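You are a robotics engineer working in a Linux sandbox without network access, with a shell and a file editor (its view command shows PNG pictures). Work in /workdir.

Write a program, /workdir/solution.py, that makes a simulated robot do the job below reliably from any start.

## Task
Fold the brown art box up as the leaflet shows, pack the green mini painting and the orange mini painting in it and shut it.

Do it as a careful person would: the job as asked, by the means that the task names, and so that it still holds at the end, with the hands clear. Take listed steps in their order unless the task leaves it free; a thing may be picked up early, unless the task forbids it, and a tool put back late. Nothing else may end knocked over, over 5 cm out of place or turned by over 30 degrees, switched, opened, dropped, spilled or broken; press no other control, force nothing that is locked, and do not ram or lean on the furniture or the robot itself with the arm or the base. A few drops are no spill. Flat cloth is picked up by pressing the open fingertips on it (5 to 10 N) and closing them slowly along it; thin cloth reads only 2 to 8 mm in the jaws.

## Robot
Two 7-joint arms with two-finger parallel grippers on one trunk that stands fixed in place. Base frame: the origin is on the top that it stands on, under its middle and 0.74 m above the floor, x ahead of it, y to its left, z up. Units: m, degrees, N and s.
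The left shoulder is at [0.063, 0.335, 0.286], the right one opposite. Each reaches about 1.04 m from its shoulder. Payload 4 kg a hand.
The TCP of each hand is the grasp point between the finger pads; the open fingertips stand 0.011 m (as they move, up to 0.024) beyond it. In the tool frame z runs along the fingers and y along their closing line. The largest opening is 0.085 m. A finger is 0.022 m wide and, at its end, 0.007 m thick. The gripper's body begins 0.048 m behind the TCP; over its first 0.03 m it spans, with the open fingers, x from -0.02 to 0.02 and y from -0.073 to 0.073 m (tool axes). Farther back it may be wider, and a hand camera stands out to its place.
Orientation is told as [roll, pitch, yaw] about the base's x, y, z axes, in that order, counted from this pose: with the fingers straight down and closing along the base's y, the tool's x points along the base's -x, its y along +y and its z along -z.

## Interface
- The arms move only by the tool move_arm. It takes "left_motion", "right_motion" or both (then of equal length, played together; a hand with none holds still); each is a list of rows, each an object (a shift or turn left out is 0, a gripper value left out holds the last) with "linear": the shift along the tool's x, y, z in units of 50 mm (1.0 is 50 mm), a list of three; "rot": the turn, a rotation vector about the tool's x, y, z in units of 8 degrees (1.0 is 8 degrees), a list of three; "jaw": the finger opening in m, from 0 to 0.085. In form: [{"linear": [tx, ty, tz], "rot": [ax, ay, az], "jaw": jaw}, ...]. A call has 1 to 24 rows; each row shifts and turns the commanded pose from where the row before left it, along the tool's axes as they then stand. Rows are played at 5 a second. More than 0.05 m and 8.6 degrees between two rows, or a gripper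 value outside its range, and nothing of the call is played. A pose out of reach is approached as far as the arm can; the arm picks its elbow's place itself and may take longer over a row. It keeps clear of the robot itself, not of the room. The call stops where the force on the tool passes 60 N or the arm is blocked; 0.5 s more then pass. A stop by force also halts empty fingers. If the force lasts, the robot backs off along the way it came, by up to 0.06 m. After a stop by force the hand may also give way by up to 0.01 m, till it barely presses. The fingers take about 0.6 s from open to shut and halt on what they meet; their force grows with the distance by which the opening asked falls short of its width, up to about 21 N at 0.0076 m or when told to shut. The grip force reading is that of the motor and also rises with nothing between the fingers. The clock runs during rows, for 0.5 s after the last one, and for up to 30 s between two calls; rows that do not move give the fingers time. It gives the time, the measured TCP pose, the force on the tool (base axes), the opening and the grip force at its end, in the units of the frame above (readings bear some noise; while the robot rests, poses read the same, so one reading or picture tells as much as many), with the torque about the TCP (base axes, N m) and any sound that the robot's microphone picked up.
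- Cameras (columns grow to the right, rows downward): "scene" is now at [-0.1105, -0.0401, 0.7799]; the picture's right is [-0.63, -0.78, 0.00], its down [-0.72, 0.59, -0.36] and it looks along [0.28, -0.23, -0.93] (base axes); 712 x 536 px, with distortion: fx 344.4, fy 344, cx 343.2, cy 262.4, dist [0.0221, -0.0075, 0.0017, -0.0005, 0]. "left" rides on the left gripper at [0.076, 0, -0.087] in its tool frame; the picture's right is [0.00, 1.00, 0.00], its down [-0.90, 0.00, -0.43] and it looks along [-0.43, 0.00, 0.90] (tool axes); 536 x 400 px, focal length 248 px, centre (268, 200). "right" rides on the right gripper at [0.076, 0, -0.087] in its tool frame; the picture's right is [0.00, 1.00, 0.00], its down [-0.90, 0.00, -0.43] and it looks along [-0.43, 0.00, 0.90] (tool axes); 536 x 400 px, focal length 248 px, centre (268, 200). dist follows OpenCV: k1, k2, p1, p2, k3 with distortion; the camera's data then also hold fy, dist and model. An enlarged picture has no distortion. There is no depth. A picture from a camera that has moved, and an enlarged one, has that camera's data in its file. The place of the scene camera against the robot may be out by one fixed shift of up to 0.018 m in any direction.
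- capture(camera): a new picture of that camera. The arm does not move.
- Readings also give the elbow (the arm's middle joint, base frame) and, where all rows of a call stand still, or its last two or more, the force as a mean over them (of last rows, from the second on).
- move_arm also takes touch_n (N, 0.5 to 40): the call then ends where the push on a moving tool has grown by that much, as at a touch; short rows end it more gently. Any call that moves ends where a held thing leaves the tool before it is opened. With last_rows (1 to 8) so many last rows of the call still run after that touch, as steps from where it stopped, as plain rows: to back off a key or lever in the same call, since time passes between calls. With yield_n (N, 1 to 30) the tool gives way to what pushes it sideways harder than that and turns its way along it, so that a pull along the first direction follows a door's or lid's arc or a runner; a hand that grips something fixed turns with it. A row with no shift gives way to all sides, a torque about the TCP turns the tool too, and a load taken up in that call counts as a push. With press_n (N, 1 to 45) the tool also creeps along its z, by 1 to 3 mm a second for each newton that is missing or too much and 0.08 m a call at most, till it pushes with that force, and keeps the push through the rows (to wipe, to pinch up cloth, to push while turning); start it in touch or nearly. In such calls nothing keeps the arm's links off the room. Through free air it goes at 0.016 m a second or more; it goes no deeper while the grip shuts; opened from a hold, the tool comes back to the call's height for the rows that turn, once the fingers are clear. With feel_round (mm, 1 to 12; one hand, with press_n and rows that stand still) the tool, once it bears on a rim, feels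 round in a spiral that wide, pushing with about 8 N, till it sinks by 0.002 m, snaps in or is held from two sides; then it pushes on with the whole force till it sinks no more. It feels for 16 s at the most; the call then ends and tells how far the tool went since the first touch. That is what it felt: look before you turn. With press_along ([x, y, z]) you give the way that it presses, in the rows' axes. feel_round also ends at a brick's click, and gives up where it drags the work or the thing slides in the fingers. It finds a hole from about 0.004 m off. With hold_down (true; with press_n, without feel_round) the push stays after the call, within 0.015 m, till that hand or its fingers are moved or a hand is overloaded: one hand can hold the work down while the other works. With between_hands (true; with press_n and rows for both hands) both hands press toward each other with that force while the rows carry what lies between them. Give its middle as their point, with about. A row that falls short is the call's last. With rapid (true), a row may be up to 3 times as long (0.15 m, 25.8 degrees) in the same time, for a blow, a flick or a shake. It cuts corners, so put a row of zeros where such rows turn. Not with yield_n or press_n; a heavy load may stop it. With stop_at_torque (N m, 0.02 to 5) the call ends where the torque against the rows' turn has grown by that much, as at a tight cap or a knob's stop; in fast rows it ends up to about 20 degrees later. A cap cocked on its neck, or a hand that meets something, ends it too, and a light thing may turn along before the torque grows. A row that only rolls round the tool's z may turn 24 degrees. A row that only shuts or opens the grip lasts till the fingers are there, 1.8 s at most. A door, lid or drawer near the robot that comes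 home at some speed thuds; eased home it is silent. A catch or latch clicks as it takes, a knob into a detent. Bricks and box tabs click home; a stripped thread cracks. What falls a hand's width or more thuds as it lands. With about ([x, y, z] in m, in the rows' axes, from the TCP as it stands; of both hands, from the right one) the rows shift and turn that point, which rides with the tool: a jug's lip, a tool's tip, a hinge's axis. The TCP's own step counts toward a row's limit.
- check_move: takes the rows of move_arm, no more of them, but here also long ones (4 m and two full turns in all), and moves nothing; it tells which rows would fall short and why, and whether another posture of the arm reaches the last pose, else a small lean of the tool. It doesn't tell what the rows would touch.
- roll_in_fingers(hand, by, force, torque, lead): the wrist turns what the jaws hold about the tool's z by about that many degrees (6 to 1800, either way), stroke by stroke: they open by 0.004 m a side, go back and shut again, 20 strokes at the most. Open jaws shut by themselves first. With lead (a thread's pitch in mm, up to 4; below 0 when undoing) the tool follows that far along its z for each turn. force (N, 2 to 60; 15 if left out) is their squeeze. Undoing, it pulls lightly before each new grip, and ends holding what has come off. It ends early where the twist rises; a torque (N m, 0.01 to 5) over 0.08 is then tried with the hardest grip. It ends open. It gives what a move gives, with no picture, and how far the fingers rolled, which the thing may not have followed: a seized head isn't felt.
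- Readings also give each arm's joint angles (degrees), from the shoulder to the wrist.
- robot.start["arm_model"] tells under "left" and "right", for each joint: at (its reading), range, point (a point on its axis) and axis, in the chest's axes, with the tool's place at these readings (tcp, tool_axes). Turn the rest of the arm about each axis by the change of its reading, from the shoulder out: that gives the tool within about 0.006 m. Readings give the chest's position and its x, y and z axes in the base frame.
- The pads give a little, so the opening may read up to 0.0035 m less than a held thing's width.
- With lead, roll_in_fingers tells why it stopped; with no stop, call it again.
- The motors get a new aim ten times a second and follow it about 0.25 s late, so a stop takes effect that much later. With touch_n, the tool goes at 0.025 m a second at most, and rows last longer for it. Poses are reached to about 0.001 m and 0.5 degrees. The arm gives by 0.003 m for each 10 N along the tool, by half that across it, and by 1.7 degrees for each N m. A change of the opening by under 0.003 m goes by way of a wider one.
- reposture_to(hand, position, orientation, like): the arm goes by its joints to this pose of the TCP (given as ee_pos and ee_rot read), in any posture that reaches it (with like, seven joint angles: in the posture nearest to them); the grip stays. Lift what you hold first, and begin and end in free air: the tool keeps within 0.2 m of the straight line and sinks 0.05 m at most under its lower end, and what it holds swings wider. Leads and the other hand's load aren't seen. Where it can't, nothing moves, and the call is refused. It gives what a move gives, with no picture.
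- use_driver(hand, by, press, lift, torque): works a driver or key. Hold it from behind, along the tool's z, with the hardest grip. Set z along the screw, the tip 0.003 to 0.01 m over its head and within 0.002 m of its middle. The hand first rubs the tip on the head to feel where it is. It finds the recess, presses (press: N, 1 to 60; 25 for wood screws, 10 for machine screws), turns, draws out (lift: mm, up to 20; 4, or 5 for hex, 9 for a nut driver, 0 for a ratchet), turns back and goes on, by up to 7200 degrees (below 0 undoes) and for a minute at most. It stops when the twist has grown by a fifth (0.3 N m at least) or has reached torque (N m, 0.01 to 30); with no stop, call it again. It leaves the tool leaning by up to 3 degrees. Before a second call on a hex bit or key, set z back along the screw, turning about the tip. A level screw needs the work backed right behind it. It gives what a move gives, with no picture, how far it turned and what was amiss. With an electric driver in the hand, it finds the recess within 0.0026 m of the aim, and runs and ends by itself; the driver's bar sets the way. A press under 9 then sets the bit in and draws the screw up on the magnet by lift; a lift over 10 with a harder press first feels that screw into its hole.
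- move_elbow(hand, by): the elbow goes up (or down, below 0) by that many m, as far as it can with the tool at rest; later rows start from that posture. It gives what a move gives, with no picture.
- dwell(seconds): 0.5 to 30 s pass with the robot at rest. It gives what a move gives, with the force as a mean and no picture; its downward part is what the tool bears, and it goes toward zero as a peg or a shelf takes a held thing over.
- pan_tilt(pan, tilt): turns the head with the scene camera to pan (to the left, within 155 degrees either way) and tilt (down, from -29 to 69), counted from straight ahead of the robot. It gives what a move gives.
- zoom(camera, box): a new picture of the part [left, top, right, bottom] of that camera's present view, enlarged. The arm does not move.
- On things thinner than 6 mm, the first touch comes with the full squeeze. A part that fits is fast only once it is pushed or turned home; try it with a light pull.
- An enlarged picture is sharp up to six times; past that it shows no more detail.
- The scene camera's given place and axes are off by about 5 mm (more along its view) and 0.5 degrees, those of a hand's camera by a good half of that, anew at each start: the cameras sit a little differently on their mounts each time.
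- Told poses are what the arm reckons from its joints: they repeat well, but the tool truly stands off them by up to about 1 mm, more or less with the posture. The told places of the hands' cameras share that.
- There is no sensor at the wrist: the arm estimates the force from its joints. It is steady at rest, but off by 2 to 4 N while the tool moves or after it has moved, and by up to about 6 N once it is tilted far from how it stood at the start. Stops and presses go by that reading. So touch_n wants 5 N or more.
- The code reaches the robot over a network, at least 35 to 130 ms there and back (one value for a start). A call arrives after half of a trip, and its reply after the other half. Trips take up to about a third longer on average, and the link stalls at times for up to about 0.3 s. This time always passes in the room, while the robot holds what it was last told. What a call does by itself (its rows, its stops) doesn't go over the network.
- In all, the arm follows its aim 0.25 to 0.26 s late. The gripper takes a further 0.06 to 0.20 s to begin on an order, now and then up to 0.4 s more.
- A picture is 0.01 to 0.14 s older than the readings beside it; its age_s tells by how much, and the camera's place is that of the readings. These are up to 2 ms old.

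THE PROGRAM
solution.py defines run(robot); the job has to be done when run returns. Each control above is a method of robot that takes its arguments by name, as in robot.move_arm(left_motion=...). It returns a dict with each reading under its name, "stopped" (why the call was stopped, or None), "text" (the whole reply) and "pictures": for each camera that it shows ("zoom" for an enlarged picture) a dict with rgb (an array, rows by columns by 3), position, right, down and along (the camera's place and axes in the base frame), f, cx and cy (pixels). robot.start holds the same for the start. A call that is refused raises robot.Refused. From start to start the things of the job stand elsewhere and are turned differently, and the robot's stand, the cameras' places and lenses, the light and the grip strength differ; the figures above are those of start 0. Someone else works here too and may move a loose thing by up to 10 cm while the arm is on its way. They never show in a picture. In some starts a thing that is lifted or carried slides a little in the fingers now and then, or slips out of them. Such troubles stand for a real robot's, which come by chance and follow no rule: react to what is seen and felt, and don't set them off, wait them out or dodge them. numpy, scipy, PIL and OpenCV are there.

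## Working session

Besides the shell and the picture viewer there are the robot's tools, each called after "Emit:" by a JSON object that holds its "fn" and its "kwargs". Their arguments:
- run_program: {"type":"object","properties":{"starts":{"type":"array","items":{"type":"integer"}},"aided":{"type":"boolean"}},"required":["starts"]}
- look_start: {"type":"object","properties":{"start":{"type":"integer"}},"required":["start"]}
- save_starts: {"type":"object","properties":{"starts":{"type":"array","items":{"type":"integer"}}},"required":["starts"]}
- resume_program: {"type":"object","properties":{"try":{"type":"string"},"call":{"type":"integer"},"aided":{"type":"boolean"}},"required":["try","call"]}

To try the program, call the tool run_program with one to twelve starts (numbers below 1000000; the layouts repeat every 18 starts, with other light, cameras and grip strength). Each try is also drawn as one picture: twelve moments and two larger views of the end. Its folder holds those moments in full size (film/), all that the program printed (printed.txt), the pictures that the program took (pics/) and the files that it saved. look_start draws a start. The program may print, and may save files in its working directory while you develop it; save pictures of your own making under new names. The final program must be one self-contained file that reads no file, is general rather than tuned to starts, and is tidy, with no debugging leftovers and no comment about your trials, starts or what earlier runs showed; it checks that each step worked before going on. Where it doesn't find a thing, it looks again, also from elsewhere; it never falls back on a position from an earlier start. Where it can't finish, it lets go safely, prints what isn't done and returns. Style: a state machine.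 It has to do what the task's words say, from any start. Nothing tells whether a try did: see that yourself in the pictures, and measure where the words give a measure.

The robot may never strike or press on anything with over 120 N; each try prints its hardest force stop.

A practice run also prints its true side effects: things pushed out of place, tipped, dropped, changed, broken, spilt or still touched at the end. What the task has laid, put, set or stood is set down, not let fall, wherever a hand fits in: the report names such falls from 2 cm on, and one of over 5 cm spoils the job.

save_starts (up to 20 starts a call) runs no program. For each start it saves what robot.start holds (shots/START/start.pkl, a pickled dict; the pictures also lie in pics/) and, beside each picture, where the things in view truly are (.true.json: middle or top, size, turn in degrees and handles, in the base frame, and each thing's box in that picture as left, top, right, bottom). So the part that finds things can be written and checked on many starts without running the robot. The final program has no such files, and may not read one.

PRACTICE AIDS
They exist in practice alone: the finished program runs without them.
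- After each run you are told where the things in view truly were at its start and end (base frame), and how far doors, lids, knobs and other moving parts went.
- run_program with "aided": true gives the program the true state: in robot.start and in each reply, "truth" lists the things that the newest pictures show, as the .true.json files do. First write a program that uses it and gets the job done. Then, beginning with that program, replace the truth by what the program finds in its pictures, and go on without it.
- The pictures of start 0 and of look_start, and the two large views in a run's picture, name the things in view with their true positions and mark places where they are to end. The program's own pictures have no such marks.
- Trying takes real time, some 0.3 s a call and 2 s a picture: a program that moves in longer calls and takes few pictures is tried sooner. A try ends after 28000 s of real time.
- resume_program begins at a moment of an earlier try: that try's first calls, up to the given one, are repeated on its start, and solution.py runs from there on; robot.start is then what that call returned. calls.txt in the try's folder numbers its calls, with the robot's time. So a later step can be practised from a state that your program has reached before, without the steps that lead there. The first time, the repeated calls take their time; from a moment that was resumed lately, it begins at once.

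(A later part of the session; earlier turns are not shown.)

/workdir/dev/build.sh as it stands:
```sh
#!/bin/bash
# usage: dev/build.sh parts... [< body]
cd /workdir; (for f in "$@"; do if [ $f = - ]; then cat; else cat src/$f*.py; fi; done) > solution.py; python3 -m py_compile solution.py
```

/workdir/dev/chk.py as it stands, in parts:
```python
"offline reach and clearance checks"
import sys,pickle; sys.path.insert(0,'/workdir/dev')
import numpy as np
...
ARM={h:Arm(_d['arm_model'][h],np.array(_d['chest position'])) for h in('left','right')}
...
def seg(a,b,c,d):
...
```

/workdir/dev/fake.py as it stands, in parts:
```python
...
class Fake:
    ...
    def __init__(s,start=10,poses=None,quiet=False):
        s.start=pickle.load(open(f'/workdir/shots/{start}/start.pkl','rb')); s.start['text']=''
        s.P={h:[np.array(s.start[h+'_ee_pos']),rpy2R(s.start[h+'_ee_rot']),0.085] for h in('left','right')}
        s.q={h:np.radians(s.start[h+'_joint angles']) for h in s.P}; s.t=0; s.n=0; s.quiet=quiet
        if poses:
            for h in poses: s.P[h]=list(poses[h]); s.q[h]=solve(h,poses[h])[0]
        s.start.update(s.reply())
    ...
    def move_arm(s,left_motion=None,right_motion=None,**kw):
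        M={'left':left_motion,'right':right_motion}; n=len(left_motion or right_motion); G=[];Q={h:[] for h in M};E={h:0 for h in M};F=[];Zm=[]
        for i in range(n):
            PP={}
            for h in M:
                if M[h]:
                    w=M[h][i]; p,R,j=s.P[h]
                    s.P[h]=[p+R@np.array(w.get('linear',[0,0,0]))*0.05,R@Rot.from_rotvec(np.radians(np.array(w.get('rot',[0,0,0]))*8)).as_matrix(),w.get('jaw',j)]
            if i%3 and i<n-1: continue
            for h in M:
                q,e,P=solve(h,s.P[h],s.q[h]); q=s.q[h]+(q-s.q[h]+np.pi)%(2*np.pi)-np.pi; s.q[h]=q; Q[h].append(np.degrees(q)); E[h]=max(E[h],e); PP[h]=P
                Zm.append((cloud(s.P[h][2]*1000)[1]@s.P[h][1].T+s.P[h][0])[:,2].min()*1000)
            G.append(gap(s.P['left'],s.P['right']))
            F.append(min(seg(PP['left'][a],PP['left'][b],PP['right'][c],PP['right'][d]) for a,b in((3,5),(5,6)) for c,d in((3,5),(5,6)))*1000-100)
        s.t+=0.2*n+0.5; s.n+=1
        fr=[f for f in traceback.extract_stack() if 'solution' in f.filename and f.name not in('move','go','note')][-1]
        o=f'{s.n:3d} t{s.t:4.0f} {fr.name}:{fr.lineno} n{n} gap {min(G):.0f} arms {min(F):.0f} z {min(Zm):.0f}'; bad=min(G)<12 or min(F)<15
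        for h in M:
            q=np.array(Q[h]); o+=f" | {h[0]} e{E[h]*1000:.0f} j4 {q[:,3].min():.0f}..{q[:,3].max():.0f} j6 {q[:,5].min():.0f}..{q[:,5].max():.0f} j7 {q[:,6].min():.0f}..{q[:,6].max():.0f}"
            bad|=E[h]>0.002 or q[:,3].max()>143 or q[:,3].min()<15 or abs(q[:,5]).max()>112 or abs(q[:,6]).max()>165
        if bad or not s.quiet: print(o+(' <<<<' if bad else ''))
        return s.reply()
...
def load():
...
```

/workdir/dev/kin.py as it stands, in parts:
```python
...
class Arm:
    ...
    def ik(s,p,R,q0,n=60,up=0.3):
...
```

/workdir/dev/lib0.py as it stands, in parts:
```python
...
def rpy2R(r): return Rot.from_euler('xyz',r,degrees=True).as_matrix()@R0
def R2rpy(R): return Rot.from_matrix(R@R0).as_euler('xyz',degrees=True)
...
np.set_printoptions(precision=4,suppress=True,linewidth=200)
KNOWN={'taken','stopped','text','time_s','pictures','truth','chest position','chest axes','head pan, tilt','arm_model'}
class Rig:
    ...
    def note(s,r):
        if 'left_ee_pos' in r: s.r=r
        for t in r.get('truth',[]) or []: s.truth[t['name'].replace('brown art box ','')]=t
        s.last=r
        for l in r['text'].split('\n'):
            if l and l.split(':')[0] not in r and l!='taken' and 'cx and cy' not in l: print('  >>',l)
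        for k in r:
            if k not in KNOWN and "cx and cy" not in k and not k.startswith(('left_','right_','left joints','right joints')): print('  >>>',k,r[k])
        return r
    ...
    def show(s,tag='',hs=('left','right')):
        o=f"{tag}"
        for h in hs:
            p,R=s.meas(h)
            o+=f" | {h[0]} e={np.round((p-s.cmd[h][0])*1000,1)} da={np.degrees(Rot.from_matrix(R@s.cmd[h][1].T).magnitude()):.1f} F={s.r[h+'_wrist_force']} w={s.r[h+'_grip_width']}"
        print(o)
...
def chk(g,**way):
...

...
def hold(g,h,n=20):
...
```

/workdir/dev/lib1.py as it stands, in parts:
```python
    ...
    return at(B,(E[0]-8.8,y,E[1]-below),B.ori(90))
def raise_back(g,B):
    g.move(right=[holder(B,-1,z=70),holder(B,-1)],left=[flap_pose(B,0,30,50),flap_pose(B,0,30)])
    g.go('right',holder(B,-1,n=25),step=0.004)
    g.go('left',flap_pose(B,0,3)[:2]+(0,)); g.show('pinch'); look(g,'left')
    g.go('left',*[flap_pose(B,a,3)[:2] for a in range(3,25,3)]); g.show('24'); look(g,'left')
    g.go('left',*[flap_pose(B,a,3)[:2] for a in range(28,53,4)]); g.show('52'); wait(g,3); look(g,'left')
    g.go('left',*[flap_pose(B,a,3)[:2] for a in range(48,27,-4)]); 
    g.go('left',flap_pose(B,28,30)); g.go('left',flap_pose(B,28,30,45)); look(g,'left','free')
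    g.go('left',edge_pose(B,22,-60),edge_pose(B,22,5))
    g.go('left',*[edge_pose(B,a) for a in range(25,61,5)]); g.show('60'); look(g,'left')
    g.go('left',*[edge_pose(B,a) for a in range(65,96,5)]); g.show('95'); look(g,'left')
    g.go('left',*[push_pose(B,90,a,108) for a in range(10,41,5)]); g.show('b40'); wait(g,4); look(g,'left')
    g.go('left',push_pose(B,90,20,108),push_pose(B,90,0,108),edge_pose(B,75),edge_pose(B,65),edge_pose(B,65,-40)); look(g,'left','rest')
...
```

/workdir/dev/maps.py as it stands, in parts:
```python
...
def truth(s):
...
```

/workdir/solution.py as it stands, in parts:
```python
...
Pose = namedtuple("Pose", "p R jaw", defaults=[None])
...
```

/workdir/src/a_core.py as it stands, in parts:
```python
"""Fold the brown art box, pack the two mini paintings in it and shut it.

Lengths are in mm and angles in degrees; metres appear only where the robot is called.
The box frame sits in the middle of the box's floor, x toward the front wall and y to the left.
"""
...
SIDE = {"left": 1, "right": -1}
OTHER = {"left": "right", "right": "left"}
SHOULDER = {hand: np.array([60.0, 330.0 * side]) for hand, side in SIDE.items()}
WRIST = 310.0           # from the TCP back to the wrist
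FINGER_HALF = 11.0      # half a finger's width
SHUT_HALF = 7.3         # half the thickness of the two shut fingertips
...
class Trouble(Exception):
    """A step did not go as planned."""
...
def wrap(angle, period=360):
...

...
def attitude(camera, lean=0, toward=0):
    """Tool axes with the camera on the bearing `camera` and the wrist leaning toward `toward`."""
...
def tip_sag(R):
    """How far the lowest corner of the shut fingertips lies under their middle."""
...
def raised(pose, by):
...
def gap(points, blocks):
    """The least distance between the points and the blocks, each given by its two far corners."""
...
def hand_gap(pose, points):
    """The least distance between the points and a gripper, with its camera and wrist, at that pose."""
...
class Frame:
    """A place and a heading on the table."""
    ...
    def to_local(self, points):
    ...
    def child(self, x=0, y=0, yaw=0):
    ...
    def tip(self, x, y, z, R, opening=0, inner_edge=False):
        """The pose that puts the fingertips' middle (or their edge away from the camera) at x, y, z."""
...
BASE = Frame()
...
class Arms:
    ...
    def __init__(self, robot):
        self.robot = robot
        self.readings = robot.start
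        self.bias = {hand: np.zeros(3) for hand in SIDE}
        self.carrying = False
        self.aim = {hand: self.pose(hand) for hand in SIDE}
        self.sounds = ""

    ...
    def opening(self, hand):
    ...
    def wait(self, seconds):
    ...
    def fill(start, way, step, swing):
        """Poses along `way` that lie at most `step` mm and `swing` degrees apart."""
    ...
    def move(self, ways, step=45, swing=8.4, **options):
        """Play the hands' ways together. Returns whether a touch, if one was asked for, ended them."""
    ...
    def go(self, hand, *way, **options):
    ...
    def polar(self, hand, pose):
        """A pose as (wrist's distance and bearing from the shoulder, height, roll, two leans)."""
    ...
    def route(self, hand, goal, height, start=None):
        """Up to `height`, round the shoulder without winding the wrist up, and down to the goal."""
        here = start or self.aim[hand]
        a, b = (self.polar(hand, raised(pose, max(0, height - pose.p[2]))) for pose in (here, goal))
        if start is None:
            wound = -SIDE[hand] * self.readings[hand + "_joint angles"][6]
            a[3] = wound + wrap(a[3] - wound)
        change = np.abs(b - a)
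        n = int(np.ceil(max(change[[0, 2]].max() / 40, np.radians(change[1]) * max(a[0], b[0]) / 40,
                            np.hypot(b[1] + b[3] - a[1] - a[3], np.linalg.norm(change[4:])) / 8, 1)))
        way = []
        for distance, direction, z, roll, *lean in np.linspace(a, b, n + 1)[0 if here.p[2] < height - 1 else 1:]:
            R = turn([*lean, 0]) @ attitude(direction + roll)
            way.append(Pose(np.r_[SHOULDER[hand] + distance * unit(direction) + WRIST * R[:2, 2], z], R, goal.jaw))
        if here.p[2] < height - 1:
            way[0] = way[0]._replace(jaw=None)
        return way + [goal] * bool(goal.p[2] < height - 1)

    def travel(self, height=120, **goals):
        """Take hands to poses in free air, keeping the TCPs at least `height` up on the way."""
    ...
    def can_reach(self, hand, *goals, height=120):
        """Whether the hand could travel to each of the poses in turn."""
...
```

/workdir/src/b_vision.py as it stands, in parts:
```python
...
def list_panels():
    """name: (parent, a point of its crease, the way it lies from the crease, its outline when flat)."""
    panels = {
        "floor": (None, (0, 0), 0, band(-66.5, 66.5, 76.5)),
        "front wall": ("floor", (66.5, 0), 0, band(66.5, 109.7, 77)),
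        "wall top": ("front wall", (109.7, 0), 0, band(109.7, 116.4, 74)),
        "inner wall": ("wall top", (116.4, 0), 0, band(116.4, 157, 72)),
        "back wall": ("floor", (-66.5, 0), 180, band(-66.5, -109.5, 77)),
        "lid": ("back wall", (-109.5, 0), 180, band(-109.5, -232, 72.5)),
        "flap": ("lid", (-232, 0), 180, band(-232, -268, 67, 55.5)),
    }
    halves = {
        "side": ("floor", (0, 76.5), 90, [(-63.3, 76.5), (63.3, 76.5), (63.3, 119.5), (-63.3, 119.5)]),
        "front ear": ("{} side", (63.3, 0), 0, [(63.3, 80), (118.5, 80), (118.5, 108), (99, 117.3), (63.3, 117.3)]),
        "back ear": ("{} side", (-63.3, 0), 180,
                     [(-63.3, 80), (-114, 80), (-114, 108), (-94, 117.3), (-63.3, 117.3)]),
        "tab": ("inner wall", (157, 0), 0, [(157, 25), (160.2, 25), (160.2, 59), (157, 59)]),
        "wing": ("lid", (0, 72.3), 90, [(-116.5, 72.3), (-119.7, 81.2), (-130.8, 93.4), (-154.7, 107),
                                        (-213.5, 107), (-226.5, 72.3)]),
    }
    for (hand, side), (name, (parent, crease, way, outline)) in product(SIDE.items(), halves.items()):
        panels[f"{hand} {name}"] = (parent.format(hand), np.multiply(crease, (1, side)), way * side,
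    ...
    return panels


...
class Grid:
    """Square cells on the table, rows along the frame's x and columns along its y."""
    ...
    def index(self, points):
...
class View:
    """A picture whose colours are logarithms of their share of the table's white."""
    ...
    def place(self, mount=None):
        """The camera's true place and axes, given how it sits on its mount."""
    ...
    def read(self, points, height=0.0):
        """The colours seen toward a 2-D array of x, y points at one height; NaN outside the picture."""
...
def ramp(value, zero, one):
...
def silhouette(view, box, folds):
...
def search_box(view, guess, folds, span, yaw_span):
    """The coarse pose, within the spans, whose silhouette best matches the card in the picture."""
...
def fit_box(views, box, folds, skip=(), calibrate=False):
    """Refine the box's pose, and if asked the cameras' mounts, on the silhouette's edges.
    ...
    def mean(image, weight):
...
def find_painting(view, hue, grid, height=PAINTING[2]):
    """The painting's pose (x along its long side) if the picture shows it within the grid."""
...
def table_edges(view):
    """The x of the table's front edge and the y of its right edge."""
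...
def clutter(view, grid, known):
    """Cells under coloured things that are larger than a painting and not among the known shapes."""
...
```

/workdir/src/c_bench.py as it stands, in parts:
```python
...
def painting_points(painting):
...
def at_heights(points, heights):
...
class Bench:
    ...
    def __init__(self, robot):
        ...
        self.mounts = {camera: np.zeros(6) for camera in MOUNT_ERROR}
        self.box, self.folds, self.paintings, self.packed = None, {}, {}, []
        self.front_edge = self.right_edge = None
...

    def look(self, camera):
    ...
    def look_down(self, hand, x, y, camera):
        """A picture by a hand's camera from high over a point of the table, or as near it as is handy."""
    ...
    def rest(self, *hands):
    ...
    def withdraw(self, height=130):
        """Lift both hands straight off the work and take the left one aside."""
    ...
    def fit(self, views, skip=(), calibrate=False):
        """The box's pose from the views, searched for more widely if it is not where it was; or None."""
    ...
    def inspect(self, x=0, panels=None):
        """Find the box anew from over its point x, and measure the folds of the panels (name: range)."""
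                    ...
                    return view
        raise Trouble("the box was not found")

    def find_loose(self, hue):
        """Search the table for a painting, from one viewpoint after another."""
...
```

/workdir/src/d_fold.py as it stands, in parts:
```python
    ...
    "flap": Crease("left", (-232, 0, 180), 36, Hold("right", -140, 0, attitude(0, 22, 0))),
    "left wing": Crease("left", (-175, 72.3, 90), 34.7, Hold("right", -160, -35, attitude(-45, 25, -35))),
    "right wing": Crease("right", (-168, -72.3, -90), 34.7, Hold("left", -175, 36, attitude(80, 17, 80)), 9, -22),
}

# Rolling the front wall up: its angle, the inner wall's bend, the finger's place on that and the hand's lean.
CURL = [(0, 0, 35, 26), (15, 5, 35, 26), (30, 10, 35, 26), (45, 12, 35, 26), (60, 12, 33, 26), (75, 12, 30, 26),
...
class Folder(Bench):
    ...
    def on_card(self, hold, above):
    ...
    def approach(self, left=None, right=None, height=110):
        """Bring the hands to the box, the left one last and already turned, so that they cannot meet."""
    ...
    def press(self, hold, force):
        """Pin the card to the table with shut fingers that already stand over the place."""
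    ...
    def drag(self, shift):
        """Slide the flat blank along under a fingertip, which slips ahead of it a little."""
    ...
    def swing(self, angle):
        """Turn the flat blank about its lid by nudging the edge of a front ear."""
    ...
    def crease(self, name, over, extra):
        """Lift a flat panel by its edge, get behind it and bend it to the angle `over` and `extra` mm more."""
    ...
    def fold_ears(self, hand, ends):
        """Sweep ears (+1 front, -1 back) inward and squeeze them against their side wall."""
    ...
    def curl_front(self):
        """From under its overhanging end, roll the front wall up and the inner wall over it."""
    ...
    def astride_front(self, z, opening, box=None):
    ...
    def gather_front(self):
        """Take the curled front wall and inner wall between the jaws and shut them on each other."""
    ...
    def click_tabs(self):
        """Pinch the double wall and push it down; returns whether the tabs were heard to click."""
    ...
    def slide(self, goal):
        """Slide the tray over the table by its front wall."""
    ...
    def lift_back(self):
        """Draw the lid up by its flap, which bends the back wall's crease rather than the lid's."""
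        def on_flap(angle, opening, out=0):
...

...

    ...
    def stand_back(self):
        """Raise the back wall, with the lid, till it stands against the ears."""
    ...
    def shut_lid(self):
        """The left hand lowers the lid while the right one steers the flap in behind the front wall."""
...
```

```bash
cd /workdir; cat > src/e_carry.py <<'E'
# ---------------------------------------------------------------- carrying the paintings

# A grip closes across the painting once that is turned by `turn`, and leans along it.
Grip = namedtuple("Grip", "hand turn camera lean")
PACKING_GRIPS = [Grip(hand, by, camera, lean) for lean, camera, by, hand
                 in product((0, 15, 30), (0, 180), (0, 180), SIDE)]
PARKING_GRIPS = PACKING_GRIPS + [Grip(hand, by, camera, lean) for lean, by, camera, hand
                                 in product((0, 15, 30, 40), (0, 180, 90, 270), (0, 180), SIDE)
                                 if lean > 30 or by % 180]
LOW_CARRY, HIGH_CARRY = 19.0, 54.0


def grip_size(grip):
    """The painting's size along and across the closing line."""
    return PAINTING[:2] if grip.turn % 180 else PAINTING[1::-1]


def grip_pose(grip, painting, rise=0.0, jaw=85):
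    R = attitude(grip.camera, grip.lean)
    z = 3 + abs(R[2, 0]) * FINGER_HALF + rise
    return painting.child(yaw=grip.turn).tip(0, 0, z, R, grip_size(grip)[0])._replace(jaw=jaw)


class Carrier(Folder):
    """Chooses grips and moves the paintings, low over the table."""

    def handy(self, hand, pose):
        """A quick guess at whether the arm can take that pose."""
        wrist = pose.p - WRIST * pose.R[:, 2] - np.r_[SHOULDER[hand], 286]
        return 255 < np.linalg.norm(wrist) < 715 and abs(self.arms.polar(hand, pose)[3]) < 160

    def free_grips(self, grips, painting, obstacles):
        for grip in grips:
            poses = [grip_pose(grip, painting, rise) for rise in (0, 45, 90)]
            if all(self.handy(grip.hand, pose) and hand_gap(pose, obstacles) > 5 for pose in poses):
                yield grip

    def carry_way(self, grip, painting, goal, obstacles):
        """The way from over the painting to over the goal, rising for the box's walls; None if it is not clear."""
        start, end = (grip_pose(grip, frame, LOW_CARRY, 0) for frame in (painting, goal))
        way = [start] + self.arms.fill(start, self.arms.route(grip.hand, end, 0, start), 20, 8)
        walls = [((-68, -78), (68, 78))]
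        standing = self.folds.get("left side", 0) > 20
        way = [raised(pose, (HIGH_CARRY - LOW_CARRY) * standing *
                      ramp(gap(self.box.to_local(pose.p[None, :2]), walls), 100, 65)) for pose in way]
        held, width = grip_pose(grip, Frame(yaw=-grip.turn)), grip_size(grip)[0]
        half = grip_size(grip)[::-1] / 2
        for pose in way:
            around = (obstacles - pose.p) @ pose.R @ held.R.T + held.p
            if (gap(around, [((*-half, 0), (*half, PAINTING[2]))]) < 2 or not self.handy(grip.hand, pose)
                    or hand_gap(pose._replace(jaw=width), obstacles) < 4):
                return None
        return way

    def first_plan(self, hue, choices):
        """The first of the (grip, goal) choices that is clear all the way and within the arm's reach."""
        painting, obstacles = self.paintings[hue], self.obstacles(but=hue)
        for grip, goal in choices:
            way = self.carry_way(grip, painting, goal, obstacles)
            if way and self.arms.can_reach(grip.hand, grip_pose(grip, painting), grip_pose(grip, goal)):
                return grip, goal
        return None

    def plan_packing(self, hue, y):
        grips = self.free_grips(PACKING_GRIPS, self.paintings[hue], self.obstacles(but=hue))
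        return self.first_plan(hue, ((grip, self.box.child(-3, y, -grip.turn)) for grip in grips))

    def plan_parking(self, hue, room):
        """A grip and a free spot nearby, outside the room, from which the painting is easily taken again."""
        painting, obstacles = self.paintings[hue], self.obstacles(but=hue)
        grips = list(self.free_grips(PARKING_GRIPS, painting, obstacles))
        cells = Grid(BASE, (100, self.front_edge - 50), (self.right_edge + 45, 350), 15).points.reshape(-1, 2)
        cells = [cell for cell in cells if room_gap(room, cell[None]) > 40
                 and np.linalg.norm(obstacles[:, :2] - cell, axis=1).min() > 60]
        spots = sorted(product(cells, (0, -30, 30, -60, 60, -90, 90)),
                       key=lambda spot: np.linalg.norm(spot[0] - painting.origin[:2]) + 0.3 * abs(spot[1]))

        def choices():
            for cell, by in spots:
                spot = Frame(*cell, painting.yaw + by)
                if (room_gap(room, painting_points(spot)) > 22
                        and any(self.free_grips(PACKING_GRIPS[:16], spot, obstacles))):
                    yield from ((grip, spot) for grip in self.free_grips(grips, spot, obstacles))

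        return self.first_plan(hue, choices())

    def hover(self, hue, grip):
        """Look at the painting from just over it; returns whether it still lies where the plan has it."""
        meant = self.paintings[hue]
        self.withdraw(160)
        self.rest(OTHER[grip.hand])
        self.arms.travel(170, **{grip.hand: grip_pose(grip, meant, 95)})
        seen = find_painting(self.look(grip.hand), hue, Grid(meant, (-170, 170), (-170, 170), 2.0))
        seen = seen or self.find_loose(hue)
        self.paintings[hue] = Frame(seen.x, seen.y, meant.yaw + wrap(seen.yaw - meant.yaw, 180))
        return (np.linalg.norm(seen.origin - meant.origin) < 15 and abs(wrap(seen.yaw - meant.yaw, 180)) < 10
                and np.linalg.norm(self.arms.aim[grip.hand].p - grip_pose(grip, meant, 95).p) < 5)

    def check_hold(self, hue, grip):
        if abs(self.arms.opening(grip.hand) - grip_size(grip)[0] + 0.5) > 3.5:
            raise Trouble(f"the {hue} painting is not between the fingers")

    def lower_load(self, grip, place, floor):
        """Lower the held painting till it touches; returns whether that was at the height of the floor."""
        self.arms.go(grip.hand, grip_pose(grip, place, floor + 15, 0), step=15, touch_n=7)
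        if self.arms.aim[grip.hand].p[2] < grip_pose(grip, place, floor + 16).p[2]:
            self.arms.go(grip.hand, grip_pose(grip, place, floor - 6, 0), step=2, touch_n=6)
        return self.arms.pose(grip.hand).p[2] < grip_pose(grip, place, floor + 9).p[2]

    def carry(self, hue, grip, goal, floor=0.0):
        """Pick the painting up and set it down at the goal, or back again if something is in the way there."""
        hand, painting, arms = grip.hand, self.paintings[hue], self.arms
        way = self.carry_way(grip, painting, goal, self.obstacles(but=hue))
        if not way:
            raise Trouble(f"the way of the {hue} painting is not clear")
        arms.go(hand, grip_pose(grip, painting, 16))
        if arms.go(hand, grip_pose(grip, painting), step=5, touch_n=9):
            raise Trouble(f"a finger met something at the {hue} painting")
        arms.go(hand, grip_pose(grip, painting, jaw=0))
        self.check_hold(hue, grip)
        arms.carrying = hand
        arms.go(hand, *way, step=20)
        self.check_hold(hue, grip)
        arrived = self.lower_load(grip, goal, floor)
        if not arrived:
            arms.go(hand, *way[::-1], step=20)
            self.lower_load(grip, painting, 0)
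        self.paintings[hue] = goal if arrived else painting
        arms.carrying = None
        loose = arms.aim[hand]._replace(jaw=grip_size(grip)[0] + 7)
        arms.go(hand, loose)
        arms.go(hand, raised(loose, 20), step=8)
        arms.go(hand, raised(loose, 70))
        if not arrived:
            raise Trouble(f"something lies where the {hue} painting should go")

    def nudge(self, grip, y_from, y_to):
        """Push a packed painting toward a side wall with shut fingers."""
        R = attitude(grip.camera, grip.lean)
        behind = -np.sign(y_to - y_from) * (PAINTING[1] / 2 + SHUT_HALF)

        def finger(y, height):
            return self.box.tip(-3, y + behind, CARD + 3 + tip_sag(R) + height, R)

        self.arms.go(grip.hand, finger(y_from - np.sign(y_to - y_from) * 8, 55))
        self.arms.go(grip.hand, finger(y_from - np.sign(y_to - y_from) * 8, 0), step=20)
        self.arms.go(grip.hand, finger(y_to, 0), step=3)
        self.arms.go(grip.hand, finger(y_from, 0), finger(y_from, 70), step=25)


E
cat > src/f_job.py <<'E'
# ---------------------------------------------------------------- room on the table

# Rectangles in the box frame: the flat blank, and what the fingers and a camera need around it.
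BLANK = [((-270, -110), (-110, 110)), ((-115, -120), (162, 120))]
TRAY_ROOM = BLANK + [((-25, -152), (25, 152))]
LID_ROOM = [((-305, -80), (70, 80)), ((-230, -140), (-110, 140))]
CAMERA_ROOM = [((-385, -50), (-270, 50))]
SLOTS = {"green": -29, "orange": 30}
AGAINST_WALL = -38


def room_gap(room, points):
    """The least distance of points from a room, which is a list of (frame, rectangles)."""
    return min(gap(frame.to_local(points), blocks) for frame, blocks in room)


def swung(box, angle):
    """The blank turned about the point that stays put when a front ear is pushed sideways."""
    return box.child(-190, 0, angle).child(190)


def blank_course(box, angle, shift, share):
    """The room swept when the blank is dragged by a share of the shift, swung round, and dragged on."""
    def moved(by, k):
        frame = swung(box, by)
        return Frame(frame.x + k * shift[0], frame.y + k * shift[1], frame.yaw)

    stages = [(0, k) for k in np.linspace(0, share, 6)] + [(a, share) for a in np.linspace(0, angle, 6)]
    stages += [(angle, k) for k in np.linspace(share, 1, 6)]
    finger = moved(0, share).child(80, -np.sign(angle) * 132), [((-15, -12), (15, 12))]
    return [(moved(*stage), BLANK) for stage in stages] + [finger]


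# ---------------------------------------------------------------- the job


class Job(Carrier):
    """The states. Each looks first, does what is still missing, and returns the name of the next one."""

    tray_site = lid_site = None

    def site(self, setback, room, behind):
        """The pose at the table's front edge, as near the robot's middle as may be, that leaves room to work."""
        choices = sorted(product(range(-115, -460, -5), range(0, -25, -3)), key=lambda c: -c[0] - 4 * c[1])
        for y, yaw in choices:
            frame = Frame(self.front_edge - setback, y, yaw)
            if room_gap([(frame, room)], self.clutter) > 25 and room_gap([(frame, room + behind)], self.posts) > 4:
                return frame
        raise Trouble("there is no room to fold the box")

    def make_room(self, view, room):
        """Move a painting that lies in the room out of it; returns whether one was in the way."""
        for hue, meant in self.paintings.items():
            seen = find_painting(view, hue, Grid(meant, (-160, 160), (-160, 160), 2.0))
            self.paintings[hue] = seen or meant
        for hue, painting in self.paintings.items():
            if room_gap(room, painting_points(painting)) < 6:
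                self.park(hue, room)
                return True
        return False

    def park(self, hue, room):
        plan = self.plan_parking(hue, room + [(self.box, BLANK), (self.lid_site, LID_ROOM)])
        if not plan:
            raise Trouble(f"the {hue} painting cannot be moved out of the way")
        if self.hover(hue, plan[0]):
            self.carry(hue, *plan)

    def survey(self):
        """Find the blank, calibrate the right and the scene camera on it, and take stock of the table."""
        self.rest("left", "right")
        scene = self.look("scene")
        rough = search_box(scene, Frame(250, -250), {}, 400, 60)
        for y in (rough.y, -150, -400):
            views = [self.look_down("right", 300, y, camera) for camera in (-90, 90)]
            self.box = rough if y == rough.y else search_box(views[0], Frame(250, y), {}, 300, 60)
            self.box = self.fit(views, calibrate=True)
            if self.box:
                break
        else:
            raise Trouble("the box was not found")
        error = self.box.origin - fit_box([scene], rough, {})[0].origin
        if np.linalg.norm(error) < 30:
            self.mounts["scene"][:3] += error @ scene.place()[1]
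        self.front_edge = np.mean([table_edges(view)[0] for view in views])
        self.right_edge = table_edges(scene)[1]
        table = Grid(BASE, (0, self.front_edge), (self.right_edge, 420), 4.0)
        known = silhouette(scene, self.box, {}) + silhouette(scene, rough, {})
        self.clutter = table.points[::2, ::2][clutter(scene, table, known)[::2, ::2] > 0]
        self.tray_site, self.lid_site = self.site(78, TRAY_ROOM, []), self.site(35, LID_ROOM, CAMERA_ROOM)
        for hue in SLOTS:
            self.find_loose(hue)
        return "place_blank"

    def place_blank(self):
        """Bring the blank to the table's front edge, with its front wall hanging over."""
        view = self.inspect()
        angle = wrap(self.tray_site.yaw - self.box.yaw)
        angle *= abs(angle) > 4
        shift = (self.tray_site.origin - swung(self.box, angle).origin)[:2]
        if not angle and abs(shift[0]) < 6 and abs(shift[1]) < 9:
            return "calibrate_left"
        paintings = np.concatenate([painting_points(painting) for painting in self.paintings.values()])

        def merit(share):
            course = blank_course(self.box, angle, shift, share)
            reach = np.linalg.norm(course[-1][0].origin[:2] - SHOULDER["right"])
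            return min(room_gap(course, self.clutter), 30), min(reach, 230), min(room_gap(course, paintings), 15), -share

        share = max((0, 0.25, 0.5, 0.75, 1), key=merit) if angle else 1
        room = blank_course(self.box, angle, shift, share)[:None if angle else -1] + [(self.tray_site, TRAY_ROOM)]
        if self.make_room(view, room):
            return "place_blank"
        if angle and share * np.linalg.norm(shift) < 15:
            self.swing(np.clip(angle, -25, 25))
            self.box = swung(self.box, np.clip(angle, -25, 25))
        else:
            shift *= min(share, 150 / np.linalg.norm(shift))
            self.drag(shift)
            self.box = Frame(*self.box.origin[:2] + 0.9 * shift, self.box.yaw)
        return "place_blank"

    def calibrate_left(self):
        """Calibrate the left camera on the blank, and make the left arm agree with the right one about it."""
        self.rest("right")
        views = [self.look_down("left", self.box.x, self.box.y, camera) for camera in (-90, 90)]
        seen = self.fit(views, calibrate=True)
        if not seen:
            raise Trouble("the left camera did not find the box")
        self.withdraw()
        self.inspect()
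        error = self.box.origin - seen.origin
        if np.linalg.norm(error) > 6:
            return "place_blank"
        self.arms.bias["left"] += error
        self.arms.aim["left"] = self.arms.aim["left"]._replace(p=self.arms.aim["left"].p + error)
        return "raise_sides"

    def overbend(self, name, x, wanted, room):
        """Check that a panel rests at about the wanted angle, and bend it if not; returns whether it did."""
        view = self.inspect(x, {name: (0, 100)})
        if self.folds[name] > wanted - 9:
            return True
        if not self.make_room(view, [(self.box, room)]):
            over = 150 if "side" in name else 154 if "wing" in name else 105
            self.crease(name, over, {150: 5, 154: 3, 105: 0}[over])
            self.folds[name] = wanted
        return False

    def raise_sides(self):
        for hand in SIDE:
            if f"{hand} side" not in self.finished:
                self.folds.update({f"{hand} front ear": -20, f"{hand} back ear": -20})
                if self.overbend(f"{hand} side", 0, 87, TRAY_ROOM):
                    self.finished.add(f"{hand} side")
                    self.folds[f"{hand} side"] = 88
                return "raise_sides"
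        return "tuck_ears"

    def tuck_ears(self):
        ears = {(hand, end): f"{hand} {name} ear" for hand in SIDE for end, name in ((1, "front"), (-1, "back"))}
        self.inspect(0, {name: (-35, 90) for name in ears.values()})
        for hand in ("right", "left"):
            ends = [end for end in (-SIDE[hand], SIDE[hand]) if self.folds[ears[hand, end]] < -3]
            if ends:
                self.fold_ears(hand, ends)
                self.folds.update({ears[hand, end]: 89 for end in ends})
                return "tuck_ears"
        self.folds.update({name: 89 for name in ears.values()})
        self.arms.sounds = ""
        return "lock_front"

    def lock_front(self):
        """Raise the front wall, fold the inner wall down over the ears and click its tabs into the floor."""
        self.inspect(0, {"front wall": (0, 92)})
        angle = self.folds["front wall"]
        if angle < 28:
            self.curl_front()
            self.folds.update({"front wall": 52, "wall top": 56, "inner wall": 15})
        elif angle < 82:
            self.gather_front()
            self.click_tabs()
            self.folds.update({"front wall": 89, "wall top": 83, "inner wall": 96})
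        elif self.arms.sounds.count("click") < 2 and "second push" not in self.finished:
            self.finished.add("second push")
            self.approach(self.on_card(BACK_HOLD, 60), self.astride_front(70, 30))
            self.press(BACK_HOLD, 25)
            self.click_tabs()
        else:
            self.folds["front wall"] = 89
            return "move_forward"
        return "lock_front"

    def slide_to(self, goal):
        """Check that the tray stands at the goal, and slide it there if not; returns whether it did."""
        view = self.inspect(-60)
        if np.linalg.norm(goal.origin - self.box.origin) < 8 and abs(wrap(goal.yaw - self.box.yaw)) < 3:
            return True
        ends = [(frame.x, frame.y, frame.yaw) for frame in (self.box, goal)]
        if not self.make_room(view, [(Frame(*stage), LID_ROOM) for stage in np.linspace(*ends, 5)]):
            self.slide(goal)
        return False

    def move_forward(self):
        """Bring the lid within both arms' reach."""
        return "crease_lid" if self.slide_to(self.lid_site) else "move_forward"

    def crease_lid(self):
        """Bend the flap and the wings while the lid still lies flat; the flap is then a handle."""
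        for name, wanted in (("flap", 58), ("left wing", 90), ("right wing", 90)):
            if name not in self.finished:
                if self.overbend(name, -150, wanted, LID_ROOM):
                    self.finished.add(name)
                return "crease_lid"
        return "raise_back"

    def raise_back(self):
        self.inspect(-60, {"back wall": (0, 90)})
        if self.folds["back wall"] > 35:
            return "move_back"
        self.stand_back()
        self.folds.update({"back wall": 44, "lid": 3})
        return "raise_back"

    def move_back(self):
        """Stand the box wholly on the table."""
        return "pack" if self.slide_to(self.lid_site.child(-58)) else "move_back"

    def pack(self):
        view = self.inspect()
        for hue, y in SLOTS.items():
            seen = find_painting(view, hue, Grid(self.box, (-80, 80), (-90, 90), 2.0), CARD + PAINTING[2])
            if seen and np.all(np.abs(self.box.to_local(painting_points(seen)) - (-4, 0)) < (57, 69)):
                self.paintings[hue] = seen
                self.packed.append(hue)
                continue
            if hue in self.finished:
                self.finished.discard(hue)
                self.find_loose(hue)
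            plan = self.plan_packing(hue, y)
            if not plan:
                self.park(hue, [(self.box, LID_ROOM)])
            elif self.hover(hue, plan[0]):
                self.finished.add(hue)
                self.carry(hue, *plan, floor=CARD)
                if y < 0:
                    self.nudge(plan[0], y, AGAINST_WALL)
            return "pack"
        return "shut"

    def shut(self):
        self.inspect()
        self.shut_lid()
        self.folds.update({"back wall": 89, "lid": 91, "flap": 88})
        return "check_shut"

    def check_shut(self):
        """Look from the side at whether the lid stays down with the hands away."""
        self.withdraw()
        self.arms.wait(3)
        self.inspect(0, {"lid": (30, 93)})
        if self.folds["lid"] < 86:
            return "shut"
        self.rest("left", "right")
        return "done"

    def let_go(self):
        """Set down whatever is held, open the fingers and lift the hands off the work."""
        arms = self.arms
        hand, arms.carrying = arms.carrying, None
        arms.aim = {side: arms.pose(side) for side in SIDE}
        if hand and arms.opening(hand) > 10:
            arms.go(hand, raised(arms.aim[hand], 5 - arms.aim[hand].p[2]), step=4, touch_n=6)
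        arms.move({side: [arms.aim[side]._replace(jaw=min(85, arms.opening(side) + 10))] * 3 for side in SIDE})
        arms.move({side: [raised(arms.aim[side], max(0, 170 - arms.aim[side].p[2]))] for side in SIDE}, step=25)


# Each state, how often it may be entered, and what is left undone if the job ends there.
STATES = {
    "survey": (3, "finding the things"),
    "place_blank": (20, "laying the blank ready"),
    "calibrate_left": (4, "laying the blank ready"),
    "raise_sides": (12, "raising the sides"),
    "tuck_ears": (8, "folding the ears in"),
    "lock_front": (8, "locking the front wall"),
    "move_forward": (8, "folding the lid"),
    "crease_lid": (16, "folding the lid"),
    "raise_back": (5, "raising the back wall"),
    "move_back": (6, "packing the paintings"),
    "pack": (14, "packing the paintings"),
    "shut": (4, "shutting the lid"),
    "check_shut": (5, "shutting the lid"),
}


def run(robot):
    job, state, entries = Job(robot), "survey", Counter()
    while state != "done" and entries[state] < STATES[state][0]:
        entries[state] += 1
        try:
            state = getattr(job, state)()
        except (Trouble, robot.Refused) as trouble:
            print(f"Trouble in {state}: {trouble}")
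            try:
                job.let_go()
            except (Trouble, robot.Refused) as second:
                print(f"Trouble in letting go: {second}")
    if state == "done":
        print("The box is folded, packed and shut.")
    else:
        undone = [task for _, task in list(STATES.values())[list(STATES).index(state):]]
        print("Not done:", ", ".join(dict.fromkeys(undone)))
E
python3 - <<'E'
p='/workdir/src/c_bench.py'; s=open(p).read()
s=s.replace("self.box, self.folds, self.paintings, self.packed = None, {}, {}, []","self.box, self.folds, self.paintings, self.packed, self.finished = None, {}, {}, [], set()")
open(p,'w').write(s)
p='/workdir/src/a_core.py'; s=open(p).read()
s=s.replace("self.carrying = False","self.carrying = None")
open(p,'w').write(s)
E
dev/build.sh a_ b_ c_ d_ e_ f_; wc -l solution.py; python3 -m pyflakes solution.py 2>&1 | head
```

```text
1407 solution.py
python3.13: No module named pyflakes
```

```bash
cd /workdir; cat > dev/dry.py <<'E'
"dry run of the whole job without physics or vision"
import sys,pickle,traceback,time; sys.path.insert(0,'/workdir/dev')
import chk, numpy as np, maps
from lib0 import rpy2R,R2rpy,Rot
import glob
src=''.join(open(f).read() for f in sorted(glob.glob('/workdir/src/[a-f]_*.py')))
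open('/tmp/dry_solution.py','w').write(src)
sys.path.insert(0,'/tmp'); import dry_solution as S
class Refused(Exception): pass
class Fake:
    Refused=Refused
    def __init__(s,start):
        s.start=pickle.load(open(f'/workdir/shots/{start}/start.pkl','rb')); s.start['text']=''
        s.P={h:[np.array(s.start[h+'_ee_pos']),rpy2R(s.start[h+'_ee_rot']),0.085] for h in('left','right')}
        s.q={h:np.radians(s.start[h+'_joint angles']) for h in s.P}; s.t=0; s.n=0; s.job=None
    def reply(s):
        r={'stopped':None,'text':'','time_s':s.t,'pictures':s.start['pictures'],'heard':'click, click'}
        for h in s.P:
            r[h+'_ee_pos']=list(s.P[h][0]); r[h+'_ee_rot']=list(R2rpy(s.P[h][1])); r[h+'_wrist_force']=[0,0,0]; r[h+'_grip_width']=s.P[h][2]
            r[h+'_joint angles']=list(np.degrees(s.q[h]))
        return r
    def step(s,P,w):
        p,R,j=P; return [p+R@np.array(w.get('linear',[0,0,0]))*0.05,R@Rot.from_rotvec(np.radians(np.array(w.get('rot',[0,0,0]))*8)).as_matrix(),w.get('jaw',j)]
    def check_move(s,**kw):
        (k,rows),=kw.items(); h=k.split('_')[0]; P=s.P[h]; q=s.q[h]
        for w in rows:
            P=s.step(P,w); q,e,_=chk.ARM[h].ik(P[0],P[1],q,n=30); d=np.degrees(q)
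            if e>0.002 or d[3]>145 or abs(d[5])>117: return {'text':'short'}
        return {'text':''}
    def move_arm(s,left_motion=None,right_motion=None,**kw):
        M={'left':left_motion,'right':right_motion}; n=len(left_motion or right_motion); G=[];Q={h:[] for h in M};E={h:0 for h in M};F=[];C=[]
        for i in range(n):
            for h in M:
                if M[h]:
                    assert np.linalg.norm(M[h][i]['linear'])<=1.0001 and np.linalg.norm(M[h][i]['rot'])<=8.6/8
                    s.P[h]=s.step(s.P[h],M[h][i])
            if i%3 and i<n-1: continue
            for h in M:
                if M[h] or h not in s.__dict__.setdefault('PP',{}):
                    q,e,P=chk.ARM[h].ik(s.P[h][0],s.P[h][1],s.q[h],n=14); s.q[h]=s.q[h]+(q-s.q[h]+np.pi)%(2*np.pi)-np.pi; E[h]=max(E[h],e); s.__dict__.setdefault('PP',{})[h]=P
                Q[h].append(np.degrees(s.q[h]))
                if s.job is not None and M[h]:
                    pose=S.Pose(s.P[h][0]*1000,s.P[h][1],s.P[h][2]*1000)
                    C.append(S.hand_gap(pose,np.r_[S.at_heights(s.job.clutter,[45]),S.at_heights(s.job.posts,range(10,340,30))]))
            G.append(chk.gap(s.P['left'],s.P['right']) if np.linalg.norm(s.P['left'][0]-s.P['right'][0])<0.42 else 99)
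            PP=s.PP; F.append(min(chk.seg(PP['left'][a],PP['left'][b],PP['right'][c],PP['right'][d]) for a,b in((3,5),(5,6)) for c,d in((3,5),(5,6)))*1000-100)
        s.t+=0.2*n+0.6; s.n+=1
        fr=[f for f in traceback.extract_stack() if 'dry_solution' in f.filename and f.name not in('move','go','travel')]
        o=f"  {s.n:3d} {'>'.join(f.name for f in fr[-3:])}:{fr[-1].lineno} gap {min(G):.0f} arms {min(F):.0f} obst {min(C or [99]):.0f}"; bad=min(G)<8 or min(F)<15 or min(C or [99])<4
        for h in M:
            q=np.array(Q[h]); b=M[h] and (E[h]>0.003 or q[:,3].max()>144 or q[:,3].min()<12 or abs(q[:,5]).max()>115 or abs(q[:,6]).max()>171)
            if b: o+=f" | {h[0]} e{E[h]*1000:.0f} j4 {q[:,3].min():.0f}..{q[:,3].max():.0f} j6 {q[:,5].min():.0f}..{q[:,5].max():.0f} j7 {q[:,6].min():.0f}..{q[:,6].max():.0f}"
            bad|=bool(b)
        if bad: print(o)
        return s.reply()
    def dwell(s,seconds): s.t+=seconds; return s.reply()
    def capture(s,camera): return s.reply()
def tf(t): return S.Frame(t['centre'][0]*1000,t['centre'][1]*1000,t['yaw']-90)
def dry(start,stop='done'):
    T=maps.truth(start); R=Fake(start); job=S.Job(R); R.job=job
    box=tf(T['brown art box']); scene=S.View('scene',R.start['pictures']['scene'],job.mounts)
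    rough=S.search_box(scene,S.Frame(250,-250),{},400,60); job.mounts['scene'][:3]+=(box.origin-S.fit_box([scene],rough,{})[0].origin)@scene.place()[1]
    job.box=box; job.front_edge,job.right_edge=S.table_edges(scene)
    table=S.Grid(S.BASE,(0,job.front_edge),(job.right_edge,420),4.0)
    job.clutter=table.points[::2,::2][S.clutter(scene,table,S.silhouette(scene,box,{}))[::2,::2]>0]
    job.tray_site,job.lid_site=job.site(78,S.TRAY_ROOM,[]),job.site(35,S.LID_ROOM,S.CAMERA_ROOM)
    job.paintings={h:tf(T[h+' mini painting']) for h in S.SLOTS}
    print('==',start,'edges',job.front_edge,job.right_edge,'clutter y',job.clutter[:,1].min(),len(job.clutter),job.tray_site,job.lid_site)
    job.rest('left','right')
    for c in(-90,90): job.look_down('right',300,box.y,c)
    job.look=lambda c:None; job.fit=lambda *a,**k:job.box
    S.fold_angle=lambda v,b,f,name,a:f.get(name,0)
    S.find_painting=lambda v,h,g,z=0:job.paintings[h]
    job.check_hold=lambda *a:None; job.arms.lag0=job.arms.lag
    def press(hold,force): job.arms.go(hold.hand,job.on_card(hold,2),job.on_card(hold,0))
    job.press=press; job.arms.opening=lambda h:7
    log=[]
    for name in('drag','swing','carry'):
        def wrap(f,name=name):
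            def g(*a,**k):
                log.append(name[0] if name!='carry' else f"[{a[0]} {a[1].hand[0]}{a[1].turn},{a[1].camera},{a[1].lean}>{a[2].x:.0f},{a[2].y:.0f}]"); return f(*a,**k)
            return g
        setattr(job,name,wrap(getattr(job,name)))
    state='place_blank'; N=0; times={}
    while state!=stop and N<70:
        N+=1; t=R.t; c=time.time(); was=state
        try: state=getattr(job,state)()
        except S.Trouble as e: print('  TROUBLE',state,e); break
        times[was]=times.get(was,0)+R.t-t
    print('  ',' '.join(log),'t',round(R.t),'calls',R.n,state)
    if len(sys.argv)==2: print({k:round(v) for k,v in times.items()})
for s in sys.argv[1:]: dry(int(s))
E
time python3 dev/dry.py 10
```

```text
== 10 edges 404.0 -408.0 clutter y 256.0 377 (326.0, -115.0) mm, -6.0 degrees (369.0, -120.0) mm, 0.0 degrees
  150 overbend>crease>approach:715 gap -9 arms 16 obst 14
  161 overbend>inspect>withdraw:616 gap -6 arms 3 obst 31
  278 check_shut>withdraw:616 gap -1 arms 23 obst 140
   d s d d [green l180,0,0>308,-149] [orange r0,0,0>308,-90] t 570 calls 281 done
{'place_blank': 40, 'calibrate_left': 20, 'raise_sides': 63, 'tuck_ears': 70, 'lock_front': 71, 'move_forward': 11, 'crease_lid': 107, 'raise_back': 39, 'move_back': 11, 'pack': 66, 'shut': 42, 'check_shut': 15}
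real	0m11.453s
user	0m11.228s
sys	0m0.206s
```

```bash
cd /workdir; python3 - <<'E'
p='src/f_job.py'; s=open(p).read()
s=s.replace("BLANK = [((-270, -110), (-110, 110)), ((-115, -120), (162, 120))]","BLANK = [((-268, -67), (162, 67)), ((-227, -107), (0, 107)), ((-114, -120), (119, 120))]")
open(p,'w').write(s)
p='src/e_carry.py'; s=open(p).read()
s=s.replace('''        for grip in grips:
            poses =''','''        near = min(SIDE, key=lambda hand: np.linalg.norm(painting.origin[:2] - SHOULDER[hand]))
        for grip in sorted(grips, key=lambda grip: grip.hand != near):
            poses =''')
open(p,'w').write(s)
p='dev/dry.py'; s=open(p).read()
s=s.replace("        if bad: print(o)","        if bad: print(o,*[f'{h[0]}{np.round(s.P[h][0]*1000)}' for h in M])")
open(p,'w').write(s)
E
python3 dev/dry.py 10; sed -n '610,618p;710,718p' /tmp/dry_solution.py
```

```text
== 10 edges 404.0 -408.0 clutter y 256.0 377 (326.0, -115.0) mm, 0.0 degrees (369.0, -120.0) mm, 0.0 degrees
  123 lock_front>inspect>withdraw:616 gap -1 arms 27 obst 92 l[340. 145. 174.] r[ 387. -116.  130.]
  138 overbend>crease>approach:715 gap -9 arms 16 obst 14 l[  82. -120.   84.] r[ 238. -120.   89.]
  149 overbend>inspect>withdraw:616 gap -6 arms 3 obst 31 l[340. 140. 174.] r[ 238. -120.  130.]
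  266 check_shut>withdraw:616 gap -1 arms 23 obst 140 l[340. 140. 174.] r[ 373. -120.  130.]
   d d [green l180,0,0>308,-149] [orange r0,0,0>308,-90] t 553 calls 269 done
{'place_blank': 22, 'calibrate_left': 20, 'raise_sides': 62, 'tuck_ears': 70, 'lock_front': 72, 'move_forward': 11, 'crease_lid': 107, 'raise_back': 39, 'move_back': 11, 'pack': 66, 'shut': 42, 'check_shut': 15}
    def withdraw(self, height=130):
        """Lift both hands straight off the work and take the left one aside."""
        aim = self.arms.aim
        self.arms.move({hand: [raised(aim[hand], max(0, height - aim[hand].p[2]))._replace(jaw=None)]
                        for hand in SIDE})
        if aim["left"].p[1] < self.box.y + 230:
            self.arms.travel(height, left=self.standby(bearing(aim["left"].R[:, 0])))

    def fit(self, views, skip=(), calibrate=False):
        goals = {"right": right} if right else {}
        if left:
            goals["left"] = self.standby(bearing(left.R[:, 0]))
        self.arms.travel(height, **goals)
        if left:
            self.arms.travel(height, left=left)

    def press(self, hold, force):
        """Pin the card to the table with shut fingers that already stand over the place."""
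```

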